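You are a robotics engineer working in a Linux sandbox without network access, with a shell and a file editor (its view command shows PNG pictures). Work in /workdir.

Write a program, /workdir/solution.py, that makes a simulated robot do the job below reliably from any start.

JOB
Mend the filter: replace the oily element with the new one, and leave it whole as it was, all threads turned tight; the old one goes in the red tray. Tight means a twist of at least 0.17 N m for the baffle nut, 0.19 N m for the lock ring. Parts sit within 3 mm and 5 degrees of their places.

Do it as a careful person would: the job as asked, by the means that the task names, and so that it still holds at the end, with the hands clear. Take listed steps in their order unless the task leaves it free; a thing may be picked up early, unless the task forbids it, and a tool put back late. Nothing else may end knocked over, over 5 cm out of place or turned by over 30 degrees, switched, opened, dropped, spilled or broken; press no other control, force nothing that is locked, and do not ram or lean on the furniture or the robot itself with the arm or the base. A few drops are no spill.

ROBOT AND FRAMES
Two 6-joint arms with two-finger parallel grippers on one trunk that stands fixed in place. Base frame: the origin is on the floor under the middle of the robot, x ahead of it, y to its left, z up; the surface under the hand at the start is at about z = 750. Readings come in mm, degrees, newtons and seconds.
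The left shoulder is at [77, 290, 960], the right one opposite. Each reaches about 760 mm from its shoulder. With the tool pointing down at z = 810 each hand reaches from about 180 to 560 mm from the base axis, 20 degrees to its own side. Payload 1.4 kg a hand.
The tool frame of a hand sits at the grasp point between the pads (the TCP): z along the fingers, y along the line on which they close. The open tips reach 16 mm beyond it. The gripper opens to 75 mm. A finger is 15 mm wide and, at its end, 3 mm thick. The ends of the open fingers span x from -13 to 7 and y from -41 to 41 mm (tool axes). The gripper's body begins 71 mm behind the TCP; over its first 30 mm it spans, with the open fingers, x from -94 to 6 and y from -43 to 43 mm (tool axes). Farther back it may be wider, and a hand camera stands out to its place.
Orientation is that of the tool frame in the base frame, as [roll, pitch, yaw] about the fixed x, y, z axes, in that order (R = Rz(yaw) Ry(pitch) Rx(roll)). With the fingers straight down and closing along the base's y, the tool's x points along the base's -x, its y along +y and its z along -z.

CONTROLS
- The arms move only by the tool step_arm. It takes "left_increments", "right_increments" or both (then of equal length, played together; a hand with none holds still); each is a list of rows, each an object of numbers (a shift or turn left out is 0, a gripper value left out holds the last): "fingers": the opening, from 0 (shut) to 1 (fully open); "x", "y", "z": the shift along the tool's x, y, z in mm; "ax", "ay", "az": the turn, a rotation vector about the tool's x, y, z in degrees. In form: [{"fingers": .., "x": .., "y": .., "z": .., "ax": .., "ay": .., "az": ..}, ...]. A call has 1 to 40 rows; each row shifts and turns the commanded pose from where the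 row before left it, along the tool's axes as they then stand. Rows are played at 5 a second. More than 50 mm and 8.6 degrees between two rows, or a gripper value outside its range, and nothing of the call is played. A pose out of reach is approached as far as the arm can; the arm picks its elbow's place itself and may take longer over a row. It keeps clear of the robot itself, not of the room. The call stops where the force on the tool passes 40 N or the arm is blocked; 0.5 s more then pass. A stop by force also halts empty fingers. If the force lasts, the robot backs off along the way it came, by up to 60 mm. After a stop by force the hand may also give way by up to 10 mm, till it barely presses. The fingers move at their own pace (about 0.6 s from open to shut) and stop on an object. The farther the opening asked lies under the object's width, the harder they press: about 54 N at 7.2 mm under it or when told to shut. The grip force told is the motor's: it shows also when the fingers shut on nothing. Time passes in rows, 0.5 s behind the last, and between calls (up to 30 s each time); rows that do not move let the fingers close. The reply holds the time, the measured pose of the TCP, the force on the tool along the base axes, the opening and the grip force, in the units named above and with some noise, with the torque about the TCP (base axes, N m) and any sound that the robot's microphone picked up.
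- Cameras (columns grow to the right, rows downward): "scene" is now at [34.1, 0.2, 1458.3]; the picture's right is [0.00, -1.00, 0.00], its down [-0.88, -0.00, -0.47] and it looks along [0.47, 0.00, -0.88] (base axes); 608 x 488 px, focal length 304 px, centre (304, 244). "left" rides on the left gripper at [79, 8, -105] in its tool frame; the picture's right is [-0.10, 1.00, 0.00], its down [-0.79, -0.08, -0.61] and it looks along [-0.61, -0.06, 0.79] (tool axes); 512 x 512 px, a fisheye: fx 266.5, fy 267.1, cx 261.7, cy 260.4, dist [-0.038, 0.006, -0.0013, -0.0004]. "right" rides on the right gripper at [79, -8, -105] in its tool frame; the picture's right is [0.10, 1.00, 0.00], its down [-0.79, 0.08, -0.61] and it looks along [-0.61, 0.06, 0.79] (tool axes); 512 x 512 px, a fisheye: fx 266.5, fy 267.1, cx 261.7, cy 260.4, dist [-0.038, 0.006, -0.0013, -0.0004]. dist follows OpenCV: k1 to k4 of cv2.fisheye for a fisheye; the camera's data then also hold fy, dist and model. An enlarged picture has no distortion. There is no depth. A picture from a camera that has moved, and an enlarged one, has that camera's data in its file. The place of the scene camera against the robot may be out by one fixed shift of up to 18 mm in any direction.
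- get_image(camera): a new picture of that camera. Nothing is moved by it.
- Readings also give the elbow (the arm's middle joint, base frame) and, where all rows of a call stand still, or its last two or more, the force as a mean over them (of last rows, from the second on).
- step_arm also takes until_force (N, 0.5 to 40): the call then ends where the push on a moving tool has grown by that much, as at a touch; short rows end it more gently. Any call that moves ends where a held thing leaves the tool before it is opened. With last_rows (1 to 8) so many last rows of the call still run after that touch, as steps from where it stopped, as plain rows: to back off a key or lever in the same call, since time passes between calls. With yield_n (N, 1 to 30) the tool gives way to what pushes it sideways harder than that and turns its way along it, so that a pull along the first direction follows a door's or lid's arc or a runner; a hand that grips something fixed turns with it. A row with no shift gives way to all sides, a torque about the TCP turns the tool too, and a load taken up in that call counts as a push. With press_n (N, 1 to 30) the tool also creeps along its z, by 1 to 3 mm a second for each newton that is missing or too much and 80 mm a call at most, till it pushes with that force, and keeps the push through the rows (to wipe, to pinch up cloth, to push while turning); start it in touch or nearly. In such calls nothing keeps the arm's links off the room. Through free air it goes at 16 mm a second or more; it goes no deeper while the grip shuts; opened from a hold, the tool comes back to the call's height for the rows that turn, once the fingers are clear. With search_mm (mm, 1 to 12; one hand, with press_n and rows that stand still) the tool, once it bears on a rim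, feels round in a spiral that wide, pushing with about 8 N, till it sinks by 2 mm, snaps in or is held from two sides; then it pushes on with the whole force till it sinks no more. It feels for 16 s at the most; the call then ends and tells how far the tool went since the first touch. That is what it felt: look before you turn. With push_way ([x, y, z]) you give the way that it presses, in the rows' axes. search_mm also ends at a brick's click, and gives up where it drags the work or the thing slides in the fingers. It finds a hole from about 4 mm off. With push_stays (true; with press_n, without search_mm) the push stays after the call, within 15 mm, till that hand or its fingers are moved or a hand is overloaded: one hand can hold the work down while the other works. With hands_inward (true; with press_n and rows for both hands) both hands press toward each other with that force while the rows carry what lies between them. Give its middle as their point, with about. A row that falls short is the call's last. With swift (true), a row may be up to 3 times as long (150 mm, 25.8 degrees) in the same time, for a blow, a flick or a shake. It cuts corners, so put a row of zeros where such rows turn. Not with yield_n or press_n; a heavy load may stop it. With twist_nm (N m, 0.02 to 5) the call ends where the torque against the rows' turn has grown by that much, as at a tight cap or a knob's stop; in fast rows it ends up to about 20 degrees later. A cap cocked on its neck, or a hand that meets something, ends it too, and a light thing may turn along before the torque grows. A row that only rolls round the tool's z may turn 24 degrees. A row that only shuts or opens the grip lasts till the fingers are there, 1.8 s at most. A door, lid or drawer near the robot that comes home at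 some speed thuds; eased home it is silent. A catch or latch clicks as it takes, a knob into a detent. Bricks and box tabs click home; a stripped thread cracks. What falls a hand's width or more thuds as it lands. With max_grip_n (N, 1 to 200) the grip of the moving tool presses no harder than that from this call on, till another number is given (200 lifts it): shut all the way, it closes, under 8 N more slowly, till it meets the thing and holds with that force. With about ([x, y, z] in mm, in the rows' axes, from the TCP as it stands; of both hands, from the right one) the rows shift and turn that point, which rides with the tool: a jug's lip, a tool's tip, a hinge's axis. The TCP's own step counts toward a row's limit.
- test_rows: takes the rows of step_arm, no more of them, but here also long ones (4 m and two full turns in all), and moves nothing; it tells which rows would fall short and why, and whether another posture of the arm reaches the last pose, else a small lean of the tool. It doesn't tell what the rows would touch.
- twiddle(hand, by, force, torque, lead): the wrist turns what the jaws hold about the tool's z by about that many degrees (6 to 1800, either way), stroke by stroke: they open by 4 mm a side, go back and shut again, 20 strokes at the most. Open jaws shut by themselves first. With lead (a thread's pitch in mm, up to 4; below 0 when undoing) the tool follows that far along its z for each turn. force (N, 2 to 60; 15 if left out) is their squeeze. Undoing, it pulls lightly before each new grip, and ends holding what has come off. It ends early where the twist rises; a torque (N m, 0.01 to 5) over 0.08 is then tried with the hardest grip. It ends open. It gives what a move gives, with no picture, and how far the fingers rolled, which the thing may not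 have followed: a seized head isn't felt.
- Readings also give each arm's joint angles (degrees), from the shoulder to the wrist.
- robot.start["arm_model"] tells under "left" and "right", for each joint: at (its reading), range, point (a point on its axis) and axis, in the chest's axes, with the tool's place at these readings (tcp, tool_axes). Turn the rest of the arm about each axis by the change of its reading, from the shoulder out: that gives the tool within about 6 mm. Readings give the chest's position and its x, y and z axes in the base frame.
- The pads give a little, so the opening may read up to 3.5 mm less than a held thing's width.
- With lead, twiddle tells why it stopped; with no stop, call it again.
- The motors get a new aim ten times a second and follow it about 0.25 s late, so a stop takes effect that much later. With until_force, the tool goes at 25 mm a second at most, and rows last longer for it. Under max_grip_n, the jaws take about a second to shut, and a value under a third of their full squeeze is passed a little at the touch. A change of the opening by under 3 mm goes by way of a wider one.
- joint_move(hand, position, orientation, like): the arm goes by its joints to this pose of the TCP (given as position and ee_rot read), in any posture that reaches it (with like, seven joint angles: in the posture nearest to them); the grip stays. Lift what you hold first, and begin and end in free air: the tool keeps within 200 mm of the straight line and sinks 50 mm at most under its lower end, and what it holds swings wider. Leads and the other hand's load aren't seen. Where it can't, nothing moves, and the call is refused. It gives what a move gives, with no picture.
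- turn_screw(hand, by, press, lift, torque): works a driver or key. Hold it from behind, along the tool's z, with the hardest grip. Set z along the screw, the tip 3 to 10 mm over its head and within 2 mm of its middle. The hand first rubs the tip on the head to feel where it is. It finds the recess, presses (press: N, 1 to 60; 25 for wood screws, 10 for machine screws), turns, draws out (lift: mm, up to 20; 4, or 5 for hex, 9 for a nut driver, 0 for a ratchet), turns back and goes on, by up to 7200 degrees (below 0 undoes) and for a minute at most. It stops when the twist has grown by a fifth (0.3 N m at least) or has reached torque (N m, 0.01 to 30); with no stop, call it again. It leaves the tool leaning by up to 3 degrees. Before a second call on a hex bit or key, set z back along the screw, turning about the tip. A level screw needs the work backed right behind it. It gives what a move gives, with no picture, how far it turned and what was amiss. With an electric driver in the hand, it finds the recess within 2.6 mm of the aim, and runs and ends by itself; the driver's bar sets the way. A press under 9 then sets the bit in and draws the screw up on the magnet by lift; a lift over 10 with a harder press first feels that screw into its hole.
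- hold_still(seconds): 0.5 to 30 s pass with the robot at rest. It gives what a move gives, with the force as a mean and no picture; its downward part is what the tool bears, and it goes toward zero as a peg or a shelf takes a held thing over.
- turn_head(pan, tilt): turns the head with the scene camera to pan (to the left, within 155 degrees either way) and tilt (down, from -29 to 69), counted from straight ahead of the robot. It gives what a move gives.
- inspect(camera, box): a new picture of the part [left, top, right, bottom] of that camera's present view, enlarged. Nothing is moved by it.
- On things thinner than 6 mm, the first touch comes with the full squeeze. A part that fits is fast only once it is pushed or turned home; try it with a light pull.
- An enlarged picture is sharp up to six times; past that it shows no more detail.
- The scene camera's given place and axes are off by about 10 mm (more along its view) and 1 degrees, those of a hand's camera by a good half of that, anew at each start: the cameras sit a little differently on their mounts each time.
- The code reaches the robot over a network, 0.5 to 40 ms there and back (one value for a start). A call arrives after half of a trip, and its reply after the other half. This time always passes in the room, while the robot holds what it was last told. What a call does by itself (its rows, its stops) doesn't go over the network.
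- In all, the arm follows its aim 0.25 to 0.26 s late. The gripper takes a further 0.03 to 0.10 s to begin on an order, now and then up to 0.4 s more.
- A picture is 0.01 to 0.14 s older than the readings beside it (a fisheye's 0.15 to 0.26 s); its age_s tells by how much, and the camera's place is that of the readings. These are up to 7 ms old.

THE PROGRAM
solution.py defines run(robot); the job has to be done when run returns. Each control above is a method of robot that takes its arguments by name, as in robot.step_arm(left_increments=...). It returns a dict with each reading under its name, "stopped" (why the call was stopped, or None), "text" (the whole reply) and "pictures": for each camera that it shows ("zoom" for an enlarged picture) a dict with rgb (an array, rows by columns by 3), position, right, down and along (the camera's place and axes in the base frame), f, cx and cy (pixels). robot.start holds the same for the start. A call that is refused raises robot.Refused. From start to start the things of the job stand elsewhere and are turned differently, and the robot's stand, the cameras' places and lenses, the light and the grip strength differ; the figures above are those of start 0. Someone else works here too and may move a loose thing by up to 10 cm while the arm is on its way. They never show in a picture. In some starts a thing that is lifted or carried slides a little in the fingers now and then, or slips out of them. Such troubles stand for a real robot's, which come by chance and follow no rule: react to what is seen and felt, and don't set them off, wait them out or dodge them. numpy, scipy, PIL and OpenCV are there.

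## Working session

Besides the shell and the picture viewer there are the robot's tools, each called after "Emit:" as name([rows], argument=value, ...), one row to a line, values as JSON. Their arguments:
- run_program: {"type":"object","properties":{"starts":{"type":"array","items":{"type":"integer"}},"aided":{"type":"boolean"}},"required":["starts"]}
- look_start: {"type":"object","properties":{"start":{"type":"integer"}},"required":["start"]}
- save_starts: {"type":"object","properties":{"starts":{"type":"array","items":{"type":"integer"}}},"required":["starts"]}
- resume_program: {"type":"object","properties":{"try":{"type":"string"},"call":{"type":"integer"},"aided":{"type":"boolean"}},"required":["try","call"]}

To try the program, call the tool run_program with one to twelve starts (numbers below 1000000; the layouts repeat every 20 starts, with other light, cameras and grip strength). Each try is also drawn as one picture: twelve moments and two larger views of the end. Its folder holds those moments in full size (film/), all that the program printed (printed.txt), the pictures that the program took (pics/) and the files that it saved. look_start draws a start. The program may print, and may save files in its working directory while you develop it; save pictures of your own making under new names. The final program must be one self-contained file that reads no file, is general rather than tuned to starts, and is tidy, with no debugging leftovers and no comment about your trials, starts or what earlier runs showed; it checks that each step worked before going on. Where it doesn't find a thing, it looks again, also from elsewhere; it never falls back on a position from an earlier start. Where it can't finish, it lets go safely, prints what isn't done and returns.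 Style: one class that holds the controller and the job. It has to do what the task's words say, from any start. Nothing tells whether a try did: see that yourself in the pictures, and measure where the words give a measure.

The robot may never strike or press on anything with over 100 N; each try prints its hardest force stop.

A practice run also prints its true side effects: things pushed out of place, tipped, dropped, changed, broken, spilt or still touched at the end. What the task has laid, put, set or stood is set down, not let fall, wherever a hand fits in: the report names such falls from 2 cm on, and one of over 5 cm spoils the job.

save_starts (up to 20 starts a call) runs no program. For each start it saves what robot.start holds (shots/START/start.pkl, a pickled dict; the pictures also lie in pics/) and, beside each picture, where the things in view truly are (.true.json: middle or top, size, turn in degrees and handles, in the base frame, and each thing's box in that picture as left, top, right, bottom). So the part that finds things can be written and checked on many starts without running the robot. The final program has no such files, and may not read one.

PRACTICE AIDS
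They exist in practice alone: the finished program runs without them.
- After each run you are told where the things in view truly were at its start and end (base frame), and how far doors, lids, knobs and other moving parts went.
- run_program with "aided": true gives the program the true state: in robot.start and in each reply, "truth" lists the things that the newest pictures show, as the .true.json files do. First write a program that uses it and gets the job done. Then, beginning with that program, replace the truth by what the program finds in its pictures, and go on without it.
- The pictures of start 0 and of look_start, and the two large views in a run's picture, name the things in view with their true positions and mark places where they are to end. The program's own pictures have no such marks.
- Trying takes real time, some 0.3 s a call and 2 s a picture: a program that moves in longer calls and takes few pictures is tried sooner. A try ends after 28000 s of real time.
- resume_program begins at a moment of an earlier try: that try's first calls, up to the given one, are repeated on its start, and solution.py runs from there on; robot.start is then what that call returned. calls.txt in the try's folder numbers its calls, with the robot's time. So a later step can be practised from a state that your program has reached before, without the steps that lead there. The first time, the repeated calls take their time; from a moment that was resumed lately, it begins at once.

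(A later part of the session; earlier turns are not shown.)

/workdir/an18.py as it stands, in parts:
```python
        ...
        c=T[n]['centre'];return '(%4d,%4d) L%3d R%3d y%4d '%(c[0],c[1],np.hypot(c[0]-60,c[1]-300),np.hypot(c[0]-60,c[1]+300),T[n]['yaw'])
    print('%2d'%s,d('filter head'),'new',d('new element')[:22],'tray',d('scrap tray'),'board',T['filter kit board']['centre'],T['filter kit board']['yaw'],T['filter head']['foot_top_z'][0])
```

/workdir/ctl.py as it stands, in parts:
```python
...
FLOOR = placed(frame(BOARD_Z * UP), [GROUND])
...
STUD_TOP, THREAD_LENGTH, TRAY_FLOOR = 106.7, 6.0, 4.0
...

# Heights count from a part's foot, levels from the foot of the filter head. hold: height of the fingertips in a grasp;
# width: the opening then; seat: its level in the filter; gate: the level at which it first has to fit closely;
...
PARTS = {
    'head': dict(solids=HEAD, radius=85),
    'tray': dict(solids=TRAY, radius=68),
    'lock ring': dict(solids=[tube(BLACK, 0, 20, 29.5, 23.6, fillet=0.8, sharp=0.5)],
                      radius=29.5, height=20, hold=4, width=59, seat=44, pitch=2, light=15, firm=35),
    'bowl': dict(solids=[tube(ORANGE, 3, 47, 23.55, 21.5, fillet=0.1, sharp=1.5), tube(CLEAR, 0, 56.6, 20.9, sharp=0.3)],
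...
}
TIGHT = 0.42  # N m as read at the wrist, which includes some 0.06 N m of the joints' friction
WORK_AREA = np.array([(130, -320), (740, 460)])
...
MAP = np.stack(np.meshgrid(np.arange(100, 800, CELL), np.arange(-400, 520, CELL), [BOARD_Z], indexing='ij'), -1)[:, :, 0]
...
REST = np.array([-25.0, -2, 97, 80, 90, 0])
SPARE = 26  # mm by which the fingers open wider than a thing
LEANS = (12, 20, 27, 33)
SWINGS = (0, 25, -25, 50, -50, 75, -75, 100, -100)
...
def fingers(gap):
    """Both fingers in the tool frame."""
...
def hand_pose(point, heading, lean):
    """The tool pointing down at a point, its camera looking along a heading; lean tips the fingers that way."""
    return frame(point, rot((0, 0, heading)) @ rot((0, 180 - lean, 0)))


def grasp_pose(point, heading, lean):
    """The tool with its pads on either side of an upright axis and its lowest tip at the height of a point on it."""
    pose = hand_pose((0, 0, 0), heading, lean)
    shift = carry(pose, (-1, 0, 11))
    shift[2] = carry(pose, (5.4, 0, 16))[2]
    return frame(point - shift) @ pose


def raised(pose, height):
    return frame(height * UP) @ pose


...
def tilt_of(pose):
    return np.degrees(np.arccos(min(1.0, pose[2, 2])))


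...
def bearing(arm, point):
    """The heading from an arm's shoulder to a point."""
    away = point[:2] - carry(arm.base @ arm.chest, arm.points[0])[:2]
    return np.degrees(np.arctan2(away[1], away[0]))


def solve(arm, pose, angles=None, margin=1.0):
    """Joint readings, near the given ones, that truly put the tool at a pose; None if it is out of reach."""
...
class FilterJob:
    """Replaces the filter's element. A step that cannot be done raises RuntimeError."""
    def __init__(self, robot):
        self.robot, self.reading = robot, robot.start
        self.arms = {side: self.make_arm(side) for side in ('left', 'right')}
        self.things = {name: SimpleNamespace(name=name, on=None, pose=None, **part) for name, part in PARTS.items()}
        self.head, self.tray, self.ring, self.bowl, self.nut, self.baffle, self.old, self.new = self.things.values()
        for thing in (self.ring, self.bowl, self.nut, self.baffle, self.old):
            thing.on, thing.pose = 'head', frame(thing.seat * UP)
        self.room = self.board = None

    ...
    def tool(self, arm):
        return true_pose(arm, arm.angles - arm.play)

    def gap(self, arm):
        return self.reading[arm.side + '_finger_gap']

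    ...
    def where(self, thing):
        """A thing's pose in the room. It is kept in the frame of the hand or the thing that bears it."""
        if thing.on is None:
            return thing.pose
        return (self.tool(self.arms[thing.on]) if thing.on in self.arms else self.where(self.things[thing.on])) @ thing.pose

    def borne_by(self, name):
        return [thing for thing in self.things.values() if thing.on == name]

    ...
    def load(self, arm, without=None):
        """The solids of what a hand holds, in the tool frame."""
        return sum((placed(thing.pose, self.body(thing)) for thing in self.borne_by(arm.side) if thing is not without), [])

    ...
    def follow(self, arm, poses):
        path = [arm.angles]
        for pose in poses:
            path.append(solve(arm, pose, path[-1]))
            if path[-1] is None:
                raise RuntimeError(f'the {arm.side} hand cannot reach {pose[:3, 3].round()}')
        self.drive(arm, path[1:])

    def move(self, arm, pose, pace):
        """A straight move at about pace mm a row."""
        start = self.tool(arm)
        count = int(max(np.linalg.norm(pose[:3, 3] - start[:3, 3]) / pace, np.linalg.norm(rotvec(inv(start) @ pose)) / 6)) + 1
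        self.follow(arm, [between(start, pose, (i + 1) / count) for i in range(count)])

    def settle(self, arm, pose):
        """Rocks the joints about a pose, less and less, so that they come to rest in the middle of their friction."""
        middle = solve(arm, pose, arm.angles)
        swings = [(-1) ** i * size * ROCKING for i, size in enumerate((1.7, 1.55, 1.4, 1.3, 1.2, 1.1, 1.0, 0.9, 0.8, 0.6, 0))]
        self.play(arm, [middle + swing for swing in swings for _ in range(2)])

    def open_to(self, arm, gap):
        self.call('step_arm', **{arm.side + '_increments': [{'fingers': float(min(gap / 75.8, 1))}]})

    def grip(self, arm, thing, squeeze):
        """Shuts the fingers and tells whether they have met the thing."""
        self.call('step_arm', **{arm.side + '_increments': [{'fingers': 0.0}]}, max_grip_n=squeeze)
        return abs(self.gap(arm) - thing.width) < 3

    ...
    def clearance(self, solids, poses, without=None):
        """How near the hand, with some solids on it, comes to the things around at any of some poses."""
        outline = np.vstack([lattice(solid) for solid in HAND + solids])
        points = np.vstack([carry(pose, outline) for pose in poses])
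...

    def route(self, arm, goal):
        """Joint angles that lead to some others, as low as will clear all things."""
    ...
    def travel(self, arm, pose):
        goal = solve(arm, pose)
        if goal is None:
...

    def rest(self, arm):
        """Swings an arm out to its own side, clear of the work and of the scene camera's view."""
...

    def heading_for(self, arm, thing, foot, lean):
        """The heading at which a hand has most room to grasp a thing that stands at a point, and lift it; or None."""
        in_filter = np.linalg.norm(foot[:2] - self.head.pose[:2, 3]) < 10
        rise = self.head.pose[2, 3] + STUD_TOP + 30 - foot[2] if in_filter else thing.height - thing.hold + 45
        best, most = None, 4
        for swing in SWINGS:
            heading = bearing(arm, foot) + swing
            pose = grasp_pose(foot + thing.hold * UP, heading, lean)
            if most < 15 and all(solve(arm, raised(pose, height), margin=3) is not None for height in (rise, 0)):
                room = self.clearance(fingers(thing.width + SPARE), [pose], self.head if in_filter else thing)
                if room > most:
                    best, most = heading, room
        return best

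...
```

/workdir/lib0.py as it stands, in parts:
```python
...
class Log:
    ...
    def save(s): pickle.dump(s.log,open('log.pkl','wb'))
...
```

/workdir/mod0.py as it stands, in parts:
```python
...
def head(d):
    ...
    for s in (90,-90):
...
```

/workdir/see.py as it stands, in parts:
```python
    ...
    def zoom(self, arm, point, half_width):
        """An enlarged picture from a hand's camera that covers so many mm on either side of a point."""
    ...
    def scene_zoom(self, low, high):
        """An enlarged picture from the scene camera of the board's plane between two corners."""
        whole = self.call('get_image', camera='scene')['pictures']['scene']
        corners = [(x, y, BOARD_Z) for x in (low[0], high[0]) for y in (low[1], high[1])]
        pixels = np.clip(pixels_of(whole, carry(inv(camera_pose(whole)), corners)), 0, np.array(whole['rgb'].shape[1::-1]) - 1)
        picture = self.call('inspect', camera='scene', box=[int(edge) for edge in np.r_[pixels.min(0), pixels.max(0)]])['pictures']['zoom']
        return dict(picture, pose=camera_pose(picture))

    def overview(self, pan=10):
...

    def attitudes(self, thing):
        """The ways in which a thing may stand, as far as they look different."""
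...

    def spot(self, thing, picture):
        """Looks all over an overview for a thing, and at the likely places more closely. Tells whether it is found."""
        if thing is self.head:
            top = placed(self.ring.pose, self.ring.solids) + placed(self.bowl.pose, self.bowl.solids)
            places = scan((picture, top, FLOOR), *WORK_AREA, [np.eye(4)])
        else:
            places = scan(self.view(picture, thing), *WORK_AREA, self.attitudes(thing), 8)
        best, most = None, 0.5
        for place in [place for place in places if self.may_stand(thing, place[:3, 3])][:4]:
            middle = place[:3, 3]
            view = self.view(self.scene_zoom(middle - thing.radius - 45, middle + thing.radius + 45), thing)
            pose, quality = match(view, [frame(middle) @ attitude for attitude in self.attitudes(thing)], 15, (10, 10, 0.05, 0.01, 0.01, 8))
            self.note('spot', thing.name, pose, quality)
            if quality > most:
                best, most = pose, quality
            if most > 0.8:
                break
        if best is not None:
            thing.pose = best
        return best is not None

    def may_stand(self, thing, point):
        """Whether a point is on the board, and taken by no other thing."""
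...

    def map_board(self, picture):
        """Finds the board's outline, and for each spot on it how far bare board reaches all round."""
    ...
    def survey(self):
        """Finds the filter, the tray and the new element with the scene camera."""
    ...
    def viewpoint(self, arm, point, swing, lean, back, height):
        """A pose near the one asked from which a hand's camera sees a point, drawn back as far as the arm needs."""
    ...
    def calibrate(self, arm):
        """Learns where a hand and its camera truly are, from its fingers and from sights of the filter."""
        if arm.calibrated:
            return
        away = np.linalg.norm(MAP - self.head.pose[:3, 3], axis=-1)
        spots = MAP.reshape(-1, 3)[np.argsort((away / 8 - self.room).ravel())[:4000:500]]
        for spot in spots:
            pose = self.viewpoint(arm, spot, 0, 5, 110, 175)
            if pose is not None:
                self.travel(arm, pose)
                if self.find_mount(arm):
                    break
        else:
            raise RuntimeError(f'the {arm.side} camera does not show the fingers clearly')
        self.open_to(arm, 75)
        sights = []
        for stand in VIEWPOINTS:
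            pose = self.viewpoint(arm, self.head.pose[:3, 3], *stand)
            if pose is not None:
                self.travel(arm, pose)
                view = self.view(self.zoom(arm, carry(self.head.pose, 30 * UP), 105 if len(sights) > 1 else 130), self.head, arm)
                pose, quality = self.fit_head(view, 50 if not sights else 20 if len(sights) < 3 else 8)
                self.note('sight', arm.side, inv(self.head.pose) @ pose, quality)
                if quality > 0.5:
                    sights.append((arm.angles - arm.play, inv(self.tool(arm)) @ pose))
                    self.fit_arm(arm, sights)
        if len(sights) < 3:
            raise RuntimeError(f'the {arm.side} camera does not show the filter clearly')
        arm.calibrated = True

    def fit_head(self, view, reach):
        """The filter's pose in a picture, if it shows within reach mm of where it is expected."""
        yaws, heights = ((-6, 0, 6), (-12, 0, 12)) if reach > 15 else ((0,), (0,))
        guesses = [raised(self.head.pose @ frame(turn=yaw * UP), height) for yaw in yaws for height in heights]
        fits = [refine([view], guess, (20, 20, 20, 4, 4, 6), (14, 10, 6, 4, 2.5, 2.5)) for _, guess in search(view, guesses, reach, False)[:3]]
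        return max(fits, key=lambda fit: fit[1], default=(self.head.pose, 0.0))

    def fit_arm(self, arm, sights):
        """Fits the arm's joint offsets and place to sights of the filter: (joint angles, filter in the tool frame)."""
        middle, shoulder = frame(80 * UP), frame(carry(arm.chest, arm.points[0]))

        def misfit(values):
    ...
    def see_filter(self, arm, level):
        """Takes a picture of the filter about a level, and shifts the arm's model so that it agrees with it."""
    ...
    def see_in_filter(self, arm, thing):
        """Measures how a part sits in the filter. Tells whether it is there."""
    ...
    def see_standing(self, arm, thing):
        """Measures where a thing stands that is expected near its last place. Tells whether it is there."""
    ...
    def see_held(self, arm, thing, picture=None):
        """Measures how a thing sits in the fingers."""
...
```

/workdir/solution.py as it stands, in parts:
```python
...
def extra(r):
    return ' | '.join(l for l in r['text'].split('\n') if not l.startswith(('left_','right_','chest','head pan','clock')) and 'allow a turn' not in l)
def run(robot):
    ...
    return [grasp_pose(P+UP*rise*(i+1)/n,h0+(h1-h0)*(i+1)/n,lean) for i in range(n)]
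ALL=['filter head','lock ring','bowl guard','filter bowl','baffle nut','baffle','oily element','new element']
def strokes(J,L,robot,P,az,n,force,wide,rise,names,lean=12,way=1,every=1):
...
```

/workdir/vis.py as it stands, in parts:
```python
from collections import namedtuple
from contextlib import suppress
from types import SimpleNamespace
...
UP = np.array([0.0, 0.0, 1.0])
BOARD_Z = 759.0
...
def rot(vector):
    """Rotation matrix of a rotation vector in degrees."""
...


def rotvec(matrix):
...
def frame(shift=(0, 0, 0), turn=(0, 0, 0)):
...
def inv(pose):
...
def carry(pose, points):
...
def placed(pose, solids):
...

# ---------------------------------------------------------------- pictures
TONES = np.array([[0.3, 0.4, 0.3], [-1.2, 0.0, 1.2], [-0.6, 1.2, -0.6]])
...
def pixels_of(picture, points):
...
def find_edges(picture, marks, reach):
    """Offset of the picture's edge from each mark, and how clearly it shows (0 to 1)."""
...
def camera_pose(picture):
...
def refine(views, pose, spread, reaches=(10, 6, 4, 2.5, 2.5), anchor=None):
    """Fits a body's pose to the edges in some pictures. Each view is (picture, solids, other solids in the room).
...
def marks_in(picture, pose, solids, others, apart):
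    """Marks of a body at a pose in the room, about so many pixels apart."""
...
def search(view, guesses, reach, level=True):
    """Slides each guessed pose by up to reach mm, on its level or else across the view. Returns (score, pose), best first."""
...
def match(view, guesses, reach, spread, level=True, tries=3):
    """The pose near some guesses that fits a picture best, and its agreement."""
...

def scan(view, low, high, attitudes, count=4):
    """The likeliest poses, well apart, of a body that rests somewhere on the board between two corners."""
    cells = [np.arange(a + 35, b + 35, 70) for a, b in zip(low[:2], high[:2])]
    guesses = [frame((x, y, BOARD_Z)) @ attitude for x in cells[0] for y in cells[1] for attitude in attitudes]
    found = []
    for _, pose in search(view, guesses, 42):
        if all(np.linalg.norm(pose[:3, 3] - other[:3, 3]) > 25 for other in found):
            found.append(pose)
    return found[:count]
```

```bash
cd /workdir && python3 - <<'EOF'
s=open('ctl.py').read()
s=s[:s.index("    def heading_for(self")]
s+='''    def in_filter(self, point):
        return np.linalg.norm(point[:2] - self.head.pose[:2, 3]) < 10

    def lift_for(self, thing, foot):
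        """How far a thing that stands at a point is lifted to come free, and the open hand to be clear of it."""
        return BOARD_Z + STUD_TOP + 26 - foot[2] if self.in_filter(foot) else thing.height - thing.hold + 32

    def heading_for(self, arm, thing, foot, lean):
        """A heading at which a hand has room to grasp a thing that stands at a point, and to lift it; or None."""
        best, most = None, 4
        for swing in SWINGS:
            heading = bearing(arm, foot) + swing
            pose = grasp_pose(foot + thing.hold * UP, heading, lean)
            if most < 15 and all(solve(arm, raised(pose, rise), margin=3) is not None for rise in (self.lift_for(thing, foot), 0)):
                room = self.clearance(fingers(thing.width + SPARE), [pose], self.head if self.in_filter(foot) else thing)
                if room > most:
                    best, most = heading, room
        return best

    def stance(self, thing, feet):
        """The handiest arm and lean with which a thing can be held at each of some points; or None."""
        options = [(arm, lean) for arm in self.arms.values() for lean in LEANS]
        for arm, lean in sorted(options, key=lambda option: option[1] + 16 * (not option[0].calibrated)):
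            if all(self.heading_for(arm, thing, foot, lean) is not None for foot in feet):
                return arm, lean
        return None

    def free_spots(self, thing):
        """Places on bare board where a thing can be put by, the best first."""
        apart = np.min([np.linalg.norm(MAP - other.pose[:3, 3], axis=-1) - other.radius - thing.radius
                        for other in self.borne_by(None) if other is not thing and other.pose is not None], 0)
        room, shoulder = self.room - thing.radius, carry(self.worker.chest, self.worker.points[0])
        cost = np.linalg.norm(MAP - self.head.pose[:3, 3], axis=-1) - 4 * np.minimum(room, 25) - 3 * np.minimum(apart, 60)
        cost += np.maximum(abs(np.linalg.norm((MAP - shoulder)[..., :2], axis=-1) - 350), 80)
        cost[(room < 6) | (apart < 30)] = np.inf
        while np.isfinite(cost.min()):
            spot = MAP[np.unravel_index(cost.argmin(), cost.shape)]
            yield spot
            cost[np.linalg.norm(MAP - spot, axis=-1) < 35] = np.inf

'''
s=s.replace("self.room = self.board = None","self.room = self.board = self.worker = None")
open('ctl.py','w').write(s)
s=open('see.py').read()
s=s.replace('''        """Learns where a hand and its camera truly are, from its fingers and from sights of the filter."""
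        if arm.calibrated:
            return
''','''        """Learns where a hand and its camera truly are, from its fingers and from sights of the filter."""
''')
s=s.replace('''        arm.calibrated = True
''','''        arm.calibrated = True
        for other in self.arms.values():
            if not other.calibrated:
                other.base = frame(self.head.pose[:3, 3] - carry(inv(arm.base), self.head.pose[:3, 3]))

    def call_in(self, arm):
        """Gives an arm the room to work, and calibrates it the first time."""
        for other in self.arms.values():
            if other is not arm:
                self.rest(other)
        if not arm.calibrated:
            self.calibrate(arm)
''')
s+='''    def hunt(self, arm, thing):
        """Looks for a thing about its last place, then from the scene camera, then with the hand all over the board."""
        if thing.pose is not None and any(self.look_about(arm, thing, thing.pose[:3, 3] * [1, 1, 0] + BOARD_Z * UP, swing) for swing in (0, 50)):
            return
        if self.spot(thing, self.overview()):
            return
        for point in MAP[::70, ::70].reshape(-1, 3):
            if self.may_stand(thing, point) and self.look_about(arm, thing, point, 0):
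                return
        raise RuntimeError(f'the {thing.name} was not found')

    def look_about(self, arm, thing, point, swing):
        """Looks for a thing on the board round a point with a hand's camera. Tells whether it is found."""
        pose = self.viewpoint(arm, point, swing, 5, 60, 200)
        if pose is None:
            return False
        self.travel(arm, pose)
        view = self.view(self.zoom(arm, point, 170), thing, arm)
        places = [place for place in scan(view, point - 140, point + 140, self.attitudes(thing), 6) if self.may_stand(thing, place[:3, 3])]
        pose, quality = max((refine([view], place, (10, 10, 1, 0.03, 0.03, 8)) for place in places), key=lambda fit: fit[1], default=(None, 0))
        self.note('about', thing.name, pose, quality)
        if quality > 0.7:
            thing.pose = pose
        return quality > 0.7

'''
open('see.py','w').write(s)
EOF
cat > job.py <<'EOF'
    # ------------------------------------------------------ moving the parts
    def arrive(self, arm, pose, pace):
        """A slow move that ends within about a millimetre of a pose."""
        self.move(arm, pose, pace)
        for _ in range(2):
            if np.linalg.norm(self.tool(arm)[:3, 3] - pose[:3, 3]) > 1.3:
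                self.settle(arm, pose)

    def hover(self, arm, thing, foot, lean):
        """Brings the hand above a point where a thing stands or is to stand. Returns its heading."""
        heading = self.heading_for(arm, thing, foot, lean)
        if heading is None:
            raise RuntimeError(f'the {arm.side} hand has no room for the {thing.name}')
        self.travel(arm, grasp_pose(foot + (thing.hold + self.lift_for(thing, foot)) * UP, heading, lean))
        return heading

    def pass_to(self, thing, bearer):
        """Notes that a hand, the filter head or the board (None) now bears a thing."""
        pose, thing.on, thing.pose = self.where(thing), bearer, np.eye(4)
        thing.pose = inv(self.where(thing)) @ pose
        if thing is self.bowl:
            self.ring.on = 'head' if bearer == 'head' else 'bowl'
            level = {'head': self.ring.seat + THREAD_LENGTH, None: 0}.get(bearer, self.ring.seat - self.bowl.seat)
            self.ring.pose = frame(level * UP)

    def pick(self, arm, thing, lean):
        """Finds a thing exactly, grasps it and lifts it free."""
        for _ in range(3):
            foot = self.where(thing)[:3, 3]
            heading = self.hover(arm, thing, foot, lean)
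            self.open_to(arm, thing.width + SPARE)
            if thing.on == 'head':
                self.move(arm, grasp_pose(foot + (thing.height + 14) * UP, heading, lean), 8)
            if not (self.see_in_filter if thing.on == 'head' else self.see_standing)(arm, thing):
                raise RuntimeError(f'the {thing.name} is not where it was')
            if np.linalg.norm(self.where(thing)[:3, 3] - foot) < 8:
                break
        foot = self.where(thing)[:3, 3]
        pose = grasp_pose(foot + thing.hold * UP, heading, lean)
        self.arrive(arm, pose, 4)
        if not self.grip(arm, thing, CARRYING_SQUEEZE):
            raise RuntimeError(f'the fingers missed the {thing.name}')
        self.note('grip', thing.name, inv(pose) @ self.tool(arm), self.gap(arm))
        bearer = thing.on
        self.pass_to(thing, arm.side)
        thing.pose[1, 3] = 0
        self.move(arm, raised(pose, 14), 3)
        if self.tool(arm)[2, 3] < pose[2, 3] + 5:
            self.move(arm, pose, 3)
            self.pass_to(thing, bearer)
            raise RuntimeError(f'the {thing.name} does not come free')
        self.move(arm, raised(pose, self.lift_for(thing, foot)), 5)
        self.see_held(arm, thing)

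    def holding_pose(self, arm, thing, foot, heading, lean):
        """The tool's pose that brings the held thing's foot to a point, as nearly upright as the arm allows."""
        for share in (1, 0.5, 0):
            pose = hand_pose((0, 0, 0), heading, lean)
            pose = frame(turn=share * np.degrees(np.cross((pose @ thing.pose)[:3, 2], UP))) @ pose
            pose = frame(foot - (pose @ thing.pose)[:3, 3]) @ pose
            if all(solve(arm, raised(pose, rise), arm.angles, 2) is not None for rise in (0, self.lift_for(thing, foot))):
                break
        return pose

    def let_go(self, arm, thing, bearer, rise):
        self.pass_to(thing, bearer)
        self.open_to(arm, thing.width + SPARE)
        self.move(arm, raised(self.tool(arm), rise), 6)

    def set_down(self, arm, thing, foot, lean):
        """Stands the held thing on a point of the board or the tray, and sees that it stands there."""
        heading = self.hover(arm, thing, foot, lean)
        self.see_held(arm, thing)
        pose = self.holding_pose(arm, thing, foot, heading, lean)
        self.move(arm, raised(pose, 16), 6)
        self.move(arm, raised(pose, -2.5), 2.5)
        self.note('down', thing.name, self.where(thing), self.reading[arm.side + '_contact_force'])
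        if self.where(thing)[2, 3] > foot[2] + 5:
            raise RuntimeError(f'something is in the way of the {thing.name}')
        self.let_go(arm, thing, None, self.lift_for(thing, foot))
        thing.pose = frame(foot)
        if not self.see_standing(arm, thing):
            raise RuntimeError(f'the {thing.name} does not stand where it was put')

    def put_in(self, arm, thing, lean):
        """Lowers the held part over the stud onto its place in the filter, and sees that it sits there."""
        level = thing.seat + (THREAD_LENGTH if thing is self.nut else 0)
        heading = self.hover(arm, thing, carry(self.head.pose, level * UP), lean)

        def pose_at(height, aside=(0, 0, 0)):
            return self.holding_pose(arm, thing, carry(self.head.pose, height * UP) + aside, heading, lean)

        def height_now():
            return self.where(thing)[2, 3] - BOARD_Z

        def sight():
            self.see_held(arm, thing, self.see_filter(arm, (height_now() + 50) / 2))

        for height in sorted({STUD_TOP + 9, thing.gate + 9}, reverse=True):
            sight()
            self.move(arm, pose_at(height), 3)
        sight()
        snags = 0
        while height_now() > level + 2.5:
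            aim = max(min(height_now(), thing.gate + 1) - 10, level - 2.5)
            self.move(arm, pose_at(aim), 2)
            self.note('lower', thing.name, inv(self.head.pose) @ self.where(thing), aim, self.reading[arm.side + '_contact_force'])
            if height_now() > aim + 5:
                snag, snags = height_now(), snags + 1
                if snags > 5:
                    raise RuntimeError(f'the {thing.name} does not go on')
                rounds = np.arange(1, 25) / 8
                spiral = [(1 + turn) * rot(360 * turn * UP)[:, 0] for turn in rounds] + [np.zeros(3)]
                self.follow(arm, [pose_at(max(snag - 7, level - 3), aside) for aside in spiral])
                if height_now() > max(snag - 3, level + 2.5):
                    self.move(arm, pose_at(snag + 9), 3)
                    sight()
        self.move(arm, pose_at(level - 2.5), 2)
        self.let_go(arm, thing, 'head', thing.height - thing.hold + 14)
        thing.pose = frame(level * UP)
        if not self.see_in_filter(arm, thing) or abs(thing.pose[2, 3] - level) > 2 or tilt_of(thing.pose) > 5:
            raise RuntimeError(f'the {thing.name} does not sit right')

    def place_in(self, thing, holder):
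        """Where a thing is to stand in the filter head or the tray."""
        return carry(holder.pose, (thing.seat if holder is self.head else TRAY_FLOOR) * UP)

    def plan(self, thing, holder):
        """Arm, lean and the spot on the board to take a thing to; the spot is None if it can go straight to its holder."""
        source = self.where(thing)[:3, 3]
        goal = None if holder is None else self.place_in(thing, holder)
        stance = goal is not None and self.stance(thing, [source, goal])
        if stance:
            return *stance, None
        for spot in self.free_spots(thing):
            stance = self.stance(thing, [source, spot])
            if stance and (goal is None or self.stance(thing, [spot, goal])):
                return *stance, spot
        raise RuntimeError(f'no hand can take the {thing.name} where it has to go')

    def bring(self, thing, holder=None):
        """Takes a thing into the filter head or the tray, or else to a free spot on the board."""
        arm, sought = self.worker, thing
        for _ in range(7):
            try:
                if thing.on not in self.arms:
                    arm, lean, spot = self.plan(thing, holder)
                    known = arm.calibrated
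                    self.call_in(arm)
                    if not known:
                        continue
                    self.pick(arm, thing, lean)
                if spot is None and holder is self.tray:
                    self.find_tray(arm, thing, lean)
                if spot is None and self.heading_for(arm, thing, self.place_in(thing, holder), lean) is None:
                    spot = self.parking(arm, thing, lean)
                if spot is None and holder is self.head:
                    self.put_in(arm, thing, lean)
                else:
                    self.set_down(arm, thing, self.place_in(thing, holder) if spot is None else spot, lean)
                if spot is None or holder is None:
                    return
            except RuntimeError as trouble:
                print(f'Trying again: {trouble}.')
                self.recover(arm, thing)
                if thing.on in self.arms and spot is not None:
                    spot = self.parking(arm, thing, lean, spot)
        raise RuntimeError(f'the {thing.name} could not be brought to its place')

    def parking(self, arm, thing, lean, barred=None):
        """A free spot on which a hand can stand the thing that it holds."""
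        if barred is not None:
            self.room = np.minimum(self.room, np.linalg.norm(MAP - barred, axis=-1) - thing.radius)
        for spot in self.free_spots(thing):
            if self.heading_for(arm, thing, spot, lean) is not None:
                return spot
        raise RuntimeError(f'there is no room on the board for the {thing.name}')

    def find_tray(self, arm, thing, lean):
        """Sees from above where the tray stands just now."""
        for _ in range(3):
            floor = self.place_in(thing, self.tray)
            if self.heading_for(arm, thing, floor, lean) is None:
                return
            self.hover(arm, thing, floor, lean)
            if not self.see_standing(arm, self.tray):
                self.hunt(arm, self.tray)
            elif np.linalg.norm(self.place_in(thing, self.tray) - floor) < 15:
                return
        raise RuntimeError('the tray was not found')

    def back_off(self, arm):
        """Lifts the hand straight up, clear of the filter and the things on the board."""
        pose = self.tool(arm)
        near = np.linalg.norm(pose[:2, 3] - self.head.pose[:2, 3]) < 40
        lowest = min([pose[2, 3] - 16] + [self.where(thing)[2, 3] for thing in self.borne_by(arm.side)])
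        for rise in np.arange(BOARD_Z + (STUD_TOP + 20 if near else 40) - lowest, 0, -10):
            if solve(arm, raised(pose, rise), arm.angles, 2) is not None:
                return self.move(arm, raised(pose, rise), 6)

    def recover(self, arm, thing):
        """After a mishap: gets the hand clear, and finds out where the thing now is."""
        if thing.on == arm.side and self.gap(arm) > thing.width - 6:
            return self.back_off(arm)
        over_filter = np.linalg.norm(self.where(thing)[:2, 3] - self.head.pose[:2, 3]) < 25
        if thing.on == arm.side:
            self.pass_to(thing, None)
            thing.pose = frame(np.r_[thing.pose[:2, 3], BOARD_Z])
        self.open_to(arm, 75)
        self.back_off(arm)
        if over_filter:
            self.pass_to(thing, 'head')
            thing.pose = frame(thing.seat * UP)
            if self.see_in_filter(arm, thing):
                return
            self.pass_to(thing, None)
        self.hunt(arm, thing)

    # ------------------------------------------------------------- the threads
    def engage(self, thing):
        """Brings the open fingers to a threaded part. Returns the lean and the range of headings for turning it."""
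        arm = self.worker
        self.call_in(arm)
        point = carry(self.head.pose, (thing.seat + thing.hold) * UP)
        middle = bearing(arm, point)

        def reaches(swing, lean, rises=(0, THREAD_LENGTH)):
            return all(solve(arm, grasp_pose(point + rise * UP, middle + swing, lean), margin=3) is not None for rise in rises)

        over = STUD_TOP + 20 - thing.seat - thing.hold
        for lean in LEANS:
            low, high = (way * max([0] + list(takewhile(lambda swing: reaches(way * swing, lean), range(15, 76, 15)))) for way in (-1, 1))
            if high - low >= 75 and reaches(0, lean, (0, over)):
                self.travel(arm, grasp_pose(point + over * UP, middle, lean))
                self.open_to(arm, thing.width + 18)
                self.see_filter(arm, 60)
                self.move(arm, grasp_pose(self.hold_point(thing), middle, lean), 5)
                return SimpleNamespace(arm=arm, thing=thing, lean=lean, low=middle + low, high=middle + high, middle=middle, heading=middle)
        raise RuntimeError(f'the {thing.name} is out of reach')

    def hold_point(self, thing):
        return carry(self.head.pose, (thing.pose[2, 3] + thing.hold) * UP)

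    def swing(self, grasp, heading, gripping=False):
        """Turns the hand about the filter's axis to a heading; if it grips the part, it follows the thread."""
        thing, start, poses = grasp.thing, grasp.heading, []
        count = int(abs(heading - start) / (6 if gripping else 7)) + 1
        for i in range(count):
            if gripping:
                level = thing.pose[2, 3] + thing.pitch * (heading - start) / 360 / count
                thing.pose = frame(np.clip(level, thing.seat, thing.seat + THREAD_LENGTH) * UP)
            poses.append(grasp_pose(self.hold_point(thing), start + (heading - start) * (i + 1) / count, grasp.lean))
        self.follow(grasp.arm, poses)
        grasp.heading = heading

    def take_hold(self, grasp, heading, squeeze):
        self.swing(grasp, heading)
        if not self.grip(grasp.arm, grasp.thing, squeeze):
            raise RuntimeError(f'the fingers missed the {grasp.thing.name}')

    def spin(self, grasp, turns):
        """Turns a part stroke by stroke, anticlockwise if turns is positive. Screwing on ends where it gets hard."""
        arm, thing, left = grasp.arm, grasp.thing, 360 * abs(turns)
        while left > 0:
            stroke = min(left, grasp.high - grasp.low)
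            seated = turns > 0 and thing.pose[2, 3] < thing.seat + 0.6 * thing.pitch
            self.take_hold(grasp, grasp.low if turns > 0 else grasp.high, thing.firm if seated else thing.light)
            self.swing(grasp, grasp.heading + np.sign(turns) * stroke, True)
            left = 0 if turns < 0 and self.twist(arm) > 0.28 else left - stroke
            self.note('stroke', thing.name, self.twist(arm), self.gap(arm))
            self.open_to(arm, thing.width + 18)

    def level_of(self, grasp):
        """How far a threaded part is seen to stand above its seat."""
        for heading in (grasp.middle, grasp.middle + 30, grasp.middle - 30):
            self.swing(grasp, np.clip(heading, grasp.low, grasp.high))
            if self.see_in_filter(grasp.arm, grasp.thing):
                return grasp.thing.pose[2, 3] - grasp.thing.seat
        raise RuntimeError(f'the {grasp.thing.name} does not show on its thread')

    def pull_tight(self, grasp):
        """Turns a part on in small steps till the wrist feels it tight. Returns the twist reached."""
        arm, most = grasp.arm, 0.0
        for _ in range(5):
            self.take_hold(grasp, grasp.high, grasp.thing.firm)
            while most < TIGHT and grasp.heading > grasp.low + 8:
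                self.swing(grasp, grasp.heading - (7 if self.twist(arm) < 0.2 else 2.5), True)
                most = max(most, self.twist(arm))
            self.open_to(arm, grasp.thing.width + 18)
            if most > 0.8 * TIGHT:
                break
        self.note('tight', grasp.thing.name, most, grasp.heading - grasp.high)
        return most

    def unscrew(self, thing):
        """Turns a part till it is seen to have run off its thread."""
        grasp = self.engage(thing)
        for _ in range(4):
            self.spin(grasp, max(0, thing.seat + THREAD_LENGTH - thing.pose[2, 3]) / thing.pitch + 0.6)
            if self.level_of(grasp) > THREAD_LENGTH - 0.8:
                return self.back_off(grasp.arm)
        raise RuntimeError(f'the {thing.name} does not come off its thread')

    def screw_on(self, thing):
        """Runs a part down its thread and pulls it tight, and sees that it is down on its seat."""
        grasp, level = self.engage(thing), THREAD_LENGTH
        for _ in range(4):
            self.spin(grasp, min(0, 0.2 - level / thing.pitch))
            twist = self.pull_tight(grasp) if self.level_of(grasp) < 1.5 else 0
            level = self.level_of(grasp)
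            if twist > 0.8 * TIGHT and level < 1:
                print(f'The {thing.name} is tight: {twist:.2f} N m at the wrist.')
                return self.back_off(grasp.arm)
            if level >= 1:
                self.spin(grasp, max(0, THREAD_LENGTH - level) / thing.pitch + 0.6)
                level = THREAD_LENGTH
        raise RuntimeError(f'the {thing.name} does not go down tight')

    # ------------------------------------------------------------------ the job
    def prepare(self):
        self.survey()
        self.worker = min(self.arms.values(), key=lambda arm: np.linalg.norm(self.head.pose[:3, 3] - carry(arm.chest, arm.points[0])))
        self.call_in(self.worker)
        for thing in (self.tray, self.new):
            if thing.pose is None:
                self.hunt(self.worker, thing)

    def steps(self):
        return [('find the filter, the tray and the new element', self.prepare),
                ('unscrew the lock ring', lambda: self.unscrew(self.ring)),
                ('take off the bowl with its guard and ring', lambda: self.bring(self.bowl)),
                ('unscrew the baffle nut', lambda: self.unscrew(self.nut)),
                ('take off the baffle nut', lambda: self.bring(self.nut)),
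                ('take off the baffle', lambda: self.bring(self.baffle)),
                ('put the oily element in the red tray', lambda: self.bring(self.old, self.tray)),
                ('put in the new element', lambda: self.bring(self.new, self.head)),
                ('put the baffle back', lambda: self.bring(self.baffle, self.head)),
                ('put the baffle nut back', lambda: self.bring(self.nut, self.head)),
                ('tighten the baffle nut', lambda: self.screw_on(self.nut)),
                ('put back the bowl with its guard and ring', lambda: self.bring(self.bowl, self.head)),
                ('tighten the lock ring', lambda: self.screw_on(self.ring))]

    def withdraw(self):
        """Stands down whatever is still held, and takes both hands clear."""
        for arm in self.arms.values():
            for thing in self.borne_by(arm.side):
                with suppress(RuntimeError, self.robot.Refused):
                    self.back_off(arm)
                    lean = tilt_of(self.tool(arm) @ frame(turn=(180, 0, 0)))
                    self.set_down(arm, thing, self.parking(arm, thing, lean), lean)
            with suppress(RuntimeError, self.robot.Refused):
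                if not self.borne_by(arm.side):
                    self.open_to(arm, 75)
                if self.head.pose is not None:
                    self.back_off(arm)
                self.rest(arm)

    def run(self):
        steps = self.steps()
        try:
            while steps:
                self.note('STEP', steps[0][0])
                steps[0][1]()
                steps.pop(0)
            print('The filter has its new element and is closed tight; the oily one is in the red tray.')
        except (RuntimeError, self.robot.Refused) as trouble:
            print(f'Stopped: {trouble}. Not done: {"; ".join(words for words, _ in steps)}.')
        self.withdraw()


def run(robot):
    FilterJob(robot).run()
EOF
sed -i 's/^from contextlib import suppress/from contextlib import suppress\nfrom itertools import takewhile/' vis.py
sed -i 's/^TIGHT = 0.42/CARRYING_SQUEEZE = 25\nTIGHT = 0.42/' ctl.py
cat > dev2.py <<'EOF'


# ---- DEV
import pickle,base64,zlib,time
np.set_printoptions(precision=2, suppress=True, linewidth=200)
STATE=None
class Log:
    def __init__(s,robot):
        s._r=robot;s.start=robot.start;s.Refused=robot.Refused;s.log=[('start',{},robot.start,'')];s.n=0;s.T={};s.lines=[];s.states={}
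    def __getattr__(s,n):
        f=getattr(s._r,n)
        def g(**k):
            r=f(**k);s.n+=1
            q=dict(r);q['pictures']={c:dict(p,rgb=cv2.imencode('.png',p['rgb'])[1]) for c,p in r.get('pictures',{}).items()}
            if q['pictures']: s.T={t['name']:t for t in r.get('truth',[])}
            x=extra(r)
            if x and n not in('inspect','get_image'): s.lines.append('%d %s says: %s'%(s.n,n,x[:300]))
            s.log.append((n,k,q,''));return r
        return g
def extra(r):
    return ' | '.join(l for l in r['text'].split('\n') if l and not l.startswith(('left_','right_','chest','head pan','clock')) and 'allow a turn' not in l)
def fmt(a):
    if isinstance(a,np.ndarray) and a.shape==(4,4): return '%s%s'%(a[:3,3].round(1),rotvec(a).round(1))
    if isinstance(a,(float,np.floating)): return '%.2f'%a
    return str(a)
def note(J,*a):
    R=J.robot;line='%d %.0fs '%(R.n,J.reading['clock'])+' '.join(fmt(x) for x in a)
    if a[0] in('level','stands','held','about','spot'):
        t=R.T.get({'bowl':'filter bowl','head':'filter head','tray':'scrap tray'}.get(a[1],a[1]));h=R.T.get('filter head')
        if t:
            line+=' TRUE %s tilt %s'%(t['centre'][:2]+[t['foot_top_z'][0]-759],t['tilt'])
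            if h: line+=' rel %s'%(np.array(t['centre'][:2])-h['centre'][:2])
            if a[0]=='held': line+=' est rel %s'%((J.tool(J.arms[J.things[a[1]].on])@J.things[a[1]].pose@a[2])[:3,3]-J.head.pose[:3,3]).round(1)
            elif a[0]!='level' and J.head.pose is not None and a[2] is not None: line+=' est rel %s'%(a[2][:3,3]-J.head.pose[:3,3]).round(1)
    R.lines.append(line)
    if a[0]=='STEP': R.states[R.n]=(a[1],zlib.compress(pickle.dumps({k:v for k,v in vars(J).items() if k!='robot'})))
FilterJob.note=note
_print=print
def run(robot):
    global print
    robot=Log(robot)
    def print(*a): robot.lines.append('%d PRINT '%robot.n+' '.join(map(str,a)));_print(robot.n,*a)
    try:
        if STATE:
            J=FilterJob.__new__(FilterJob);vars(J).update(pickle.loads(zlib.decompress(base64.b64decode(STATE[2]))));J.robot=robot;robot.n=STATE[0]
            S=J.steps();i=[w for w,_ in S].index(STATE[1]);J.steps=None;del J.steps;FilterJob.steps=lambda self:S[i:i+STATE[3]]
        else: J=FilterJob(robot)
        J.run()
    except Exception as e:
        import traceback;print('EXC',repr(e),[(f.name,f.lineno) for f in traceback.extract_tb(e.__traceback__)][-6:])
    finally:
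        pickle.dump(robot.log,open('log.pkl','wb'));pickle.dump(robot.states,open('states.pkl','wb'));open('notes.txt','w').write('\n'.join(robot.lines)+'\n')
EOF
cat > mk2.py <<'EOF'
"python3 mk2.py [run_dir call [nsteps]] -> solution.py with dev logging (notes.txt, states.pkl, log.pkl)"
import sys,base64,pickle,zlib
s=''.join(open(f).read() for f in ['vis.py','ctl.py','see.py','job.py','dev2.py'])
if len(sys.argv)>2:
    n=int(sys.argv[2]);w,b=pickle.load(open(sys.argv[1]+'/states.pkl','rb'))[n]
    s+='\nSTATE=(%d,%r,%r,%d)\n'%(n,w,base64.b64encode(b),int(sys.argv[3]) if len(sys.argv)>3 else 99)
compile(s,'solution.py','exec');open('solution.py','w').write(s)
EOF
python3 mk2.py
cat > off2.py <<'EOF'
exec(''.join(open('/workdir/'+f).read() for f in ['vis.py','ctl.py','see.py','job.py','dev2.py']))
import sys,glob
from PIL import Image
from lib0 import load,truth
def overlay(view,pose,k=1):
    p,solids,others=view
    M=marks_in(p,pose,solids,others,5);off,cl=find_edges(p,M,2.5);im=cv2.resize(p['rgb'],None,fx=k,fy=k,interpolation=cv2.INTER_CUBIC)
    for u,e,c in zip(M.pixels,off,cl):
        cv2.circle(im,(int((u[0]*k+(k-1)/2)*16),int((u[1]*k+(k-1)/2)*16)),14,(0,255,0) if abs(e)<1.2 and c>.3 else (255,0,0),-1,shift=4)
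    return im
def sheet(ims,name,cols=3):
    h=max(m.shape[0] for m in ims);w=max(m.shape[1] for m in ims);M=np.zeros((h*((len(ims)+cols-1)//cols),w*min(cols,len(ims)),3),np.uint8)
    for i,m in enumerate(ims): M[h*(i//cols):,w*(i%cols):][:m.shape[0],:m.shape[1]]=m
    Image.fromarray(M).save(name)
EOF
cat > an19.py <<'EOF'
exec(open('off2.py').read())
L=load('runs/014_start51');R=Log(SimpleNamespace(start=L[0][2],Refused=Exception));J=FilterJob(R)
p=[r['pictures']['zoom'] for n,k,r,t in L if n=='inspect'][0];p=dict(p,pose=camera_pose(p))
top = placed(J.ring.pose, J.ring.solids) + placed(J.bowl.pose, J.bowl.solids)
c=scan((p,top,FLOOR),*WORK_AREA,[np.eye(4)])[0]
pose,q=match(J.view(p,J.head),[c@a for a in J.attitudes(J.head)],15,(10,10,.05,.01,.01,8));print(fmt(pose),q);J.head.pose=pose
J.map_board(p)
pixels = pixels_of(p, carry(inv(p['pose']), MAP)).astype(np.float32);flat=cv2.remap(p['rgb'], pixels, None, cv2.INTER_LINEAR)
o=flat.copy();o[J.room>0,1]=np.minimum(255,120+2*J.room[J.room>0])
sheet([flat[::-1,::-1],o[::-1,::-1]],'v/a.png')
for t in (J.tray,J.new):
    t0=time.time();C=[c for c in scan(J.view(p,t),*WORK_AREA,J.attitudes(t),8) if J.may_stand(t,c[:3,3])];print(t.name,[fmt(c) for c in C],time.time()-t0);t.pose=C[0]
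J.worker=J.arms['left'];J.worker.calibrated=True
for t,h in ((J.bowl,None),(J.nut,None),(J.old,J.tray),(J.new,J.head)):
    t0=time.time();a,l,s=J.plan(t,h);print(t.name,a.side,l,s,time.time()-t0)
t0=time.time();print(len(J.route(J.worker,REST)),time.time()-t0)
EOF
python3 an19.py
```

```text
[392.2 244.5 759. ][ -0.   -0.  157.8] 0.9549708615748954
tray ['[497.6 -13.1 759. ][  0.   0. 135.]', '[486.1 -36.9 759. ][ 0.  0. 90.]'] 12.24376916885376
new element ['[222.8 382.4 759. ][0. 0. 0.]'] 0.46560168266296387
bowl left 12 [334.  80. 759.] 0.026677846908569336
baffle nut left 12 [314. 108. 759.] 0.028838396072387695
oily element left 20 None 0.0728142261505127
new element left 12 None 0.01895594596862793
7 0.009145021438598633
```

View /workdir/v/a.png

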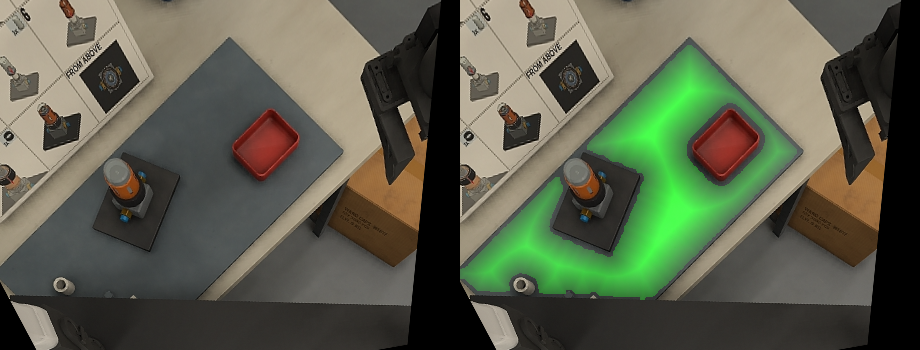

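Emit:
run_program(starts=[0], aided=true)

```text
start 0: the program ran to its end; ended at 0 s after 0 calls; force stops 0; side effects: none; picture: runs/022_start0/film.png
truly, at the start (base frame, mm): filter head middle [368.0, 60.0, 812.0], turned -80.0 degrees; new element middle [479.0, 135.0, 772.0], turned 27.0 degrees; baffle middle [368.0, 60.0, 849.0], turned -80.0 degrees; filter bowl middle [368.0, 60.0, 843.0], turned -80.0 degrees; bowl guard middle [368.0, 60.0, 838.0], turned -80.0 degrees; baffle nut middle [368.0, 60.0, 859.0], turned -80.0 degrees; lock ring middle [368.0, 60.0, 813.0], turned -80.0 degrees; red tray top [562.0, -158.0, 763.0], turned -46.0 degrees; filter kit board middle [445.0, 35.0, 757.0], turned -46.0 degrees; scrap tray middle [562.0, -158.0, 771.0], turned -46.0 degrees; air filter leaflet middle [564.0, 326.0, 883.0], turned -45.0 degrees
truly, at the end (base frame, mm): filter head middle [368.0, 60.0, 812.0], turned -80.0 degrees; new element middle [479.0, 135.0, 772.0], turned 27.0 degrees; baffle middle [368.0, 60.0, 849.0], turned -80.0 degrees; filter bowl middle [368.0, 60.0, 843.0], turned -80.0 degrees; bowl guard middle [368.0, 60.0, 838.0], turned -80.0 degrees; baffle nut middle [368.0, 60.0, 859.0], turned -80.0 degrees; lock ring middle [368.0, 60.0, 813.0], turned -80.0 degrees; red tray top [562.0, -158.0, 763.0], turned -46.0 degrees; filter kit board middle [445.0, 35.0, 757.0], turned -46.0 degrees; scrap tray middle [562.0, -158.0, 771.0], turned -46.0 degrees; air filter leaflet middle [564.0, 326.0, 883.0], turned -45.0 degrees
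0 EXC PicklingError("Can't pickle <class '<run_path>.Solid'>: import of module '<run_path>' failed") [('run', 1390), ('run', 1332), ('note', 1378)]
```

```bash
cd /workdir && python3 - <<'EOF'
s=open('dev2.py').read()
s=s.replace("zlib.compress(pickle.dumps({k:v for k,v in vars(J).items() if k!='robot'})))","dump(J))")
s=s.replace("FilterJob.note=note",'''FilterJob.note=note
def dump(J):
    d={k:v for k,v in vars(J).items() if k not in('robot','things') and not (isinstance(v,SimpleNamespace) and hasattr(v,'solids'))}
    d['reading']={k:v for k,v in J.reading.items() if k!='pictures'}
    if d['room'] is not None: d['room']=d['room'].astype(np.float16)
    return zlib.compress(pickle.dumps((d,{n:{k:v for k,v in vars(t).items() if k not in PARTS[n]} for n,t in J.things.items()})))
def undump(b,robot):
    d,T=pickle.loads(zlib.decompress(b));J=FilterJob.__new__(FilterJob);vars(J).update(d);J.robot=robot
    if J.room is not None: J.room=J.room.astype(np.float32)
    J.things={n:SimpleNamespace(**T[n],**PARTS[n]) for n in PARTS};J.head,J.tray,J.ring,J.bowl,J.nut,J.baffle,J.old,J.new=J.things.values();return J''')
s=s.replace("J=FilterJob.__new__(FilterJob);vars(J).update(pickle.loads(zlib.decompress(base64.b64decode(STATE[2]))));J.robot=robot;robot.n=STATE[0]","J=undump(base64.b64decode(STATE[2]),robot);robot.n=STATE[0]")
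s=s.replace("J.steps=None;del J.steps;","")
open('dev2.py','w').write(s)
s=open('vis.py').read()
a=s.index("def scan(")
s=s[:a]+'''def scan(view, low, high, attitudes, count=4, outline=None):
    """The likeliest poses, well apart, of a body that stands somewhere between two corners, and near an outline if given."""
    cells = [(x, y) for x in np.arange(low[0] + 35, high[0] + 35, 70.0) for y in np.arange(low[1] + 35, high[1] + 35, 70.0)]
    cells = [cell for cell in cells if outline is None or cv2.pointPolygonTest(outline, cell, True) > -60]
    found = []
    for _, pose in search(view, [frame((*cell, BOARD_Z)) @ attitude for cell in cells for attitude in attitudes], 42):
        if all(np.linalg.norm(pose[:3, 3] - other[:3, 3]) > 25 for other in found):
            found.append(pose)
    return found[:count]
'''
open('vis.py','w').write(s)
s=open('see.py').read()
s=s.replace("*WORK_AREA, self.attitudes(thing), 8)","*WORK_AREA, self.attitudes(thing), 8, self.board)")
open('see.py','w').write(s)
EOF
python3 mk2.py && cat >> an19.py <<'EOF'
J2=undump(dump(J),R);print(len(dump(J)),J2.worker is J2.arms['left'])
EOF
python3 an19.py | tail -1
```

```text
18557 True
```

Emit:
run_program(starts=[0], aided=true)

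```text
start 0: the program ran to its end; ended at 703 s after 327 calls; force stops 0; side effects: none; picture: runs/023_start0/film.png
truly, at the start (base frame, mm): filter head middle [368.0, 60.0, 812.0], turned -80.0 degrees; new element middle [479.0, 135.0, 772.0], turned 27.0 degrees; baffle middle [368.0, 60.0, 849.0], turned -80.0 degrees; filter bowl middle [368.0, 60.0, 843.0], turned -80.0 degrees; bowl guard middle [368.0, 60.0, 838.0], turned -80.0 degrees; baffle nut middle [368.0, 60.0, 859.0], turned -80.0 degrees; lock ring middle [368.0, 60.0, 813.0], turned -80.0 degrees; red tray top [562.0, -158.0, 763.0], turned -46.0 degrees; filter kit board middle [445.0, 35.0, 757.0], turned -46.0 degrees; scrap tray middle [562.0, -158.0, 771.0], turned -46.0 degrees; air filter leaflet middle [564.0, 326.0, 883.0], turned -45.0 degrees
truly, at the end (base frame, mm): filter head middle [368.0, 60.0, 812.0], turned -80.0 degrees; new element middle [479.0, 135.0, 772.0], turned 27.0 degrees; baffle middle [223.0, 92.0, 763.0], turned -119.0 degrees; filter bowl middle [355.0, 234.0, 789.0], turned -55.0 degrees; bowl guard middle [355.0, 234.0, 784.0], turned -55.0 degrees; baffle nut middle [436.0, 194.0, 765.0], turned 169.0 degrees; lock ring middle [355.0, 234.0, 769.0], turned 155.0 degrees; oily element middle [561.0, -154.0, 776.0], turned -66.0 degrees; red tray top [562.0, -158.0, 763.0], turned -46.0 degrees; air filter leaflet middle [564.0, 326.0, 883.0], turned -45.0 degrees; batch press air lever middle [294.0, 746.0, 794.0], turned to 0.0 degrees (shut 90.0, open 0.0)
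truly, parts that move: batch press air lever turns from 90 (shut) to 0 (open) degrees: 0 at the start, 0 to 0 on the way, 0 at the end
275 Trying again: the oily element does not stand where it was put.
324 Stopped: the oily element was not found. Not done: put the oily element in the red tray; put in the new element; put the baffle back; put the baffle nut back; tighten the baffle nut; put back the bowl with its guard and ring; tighten the lock ring.
```

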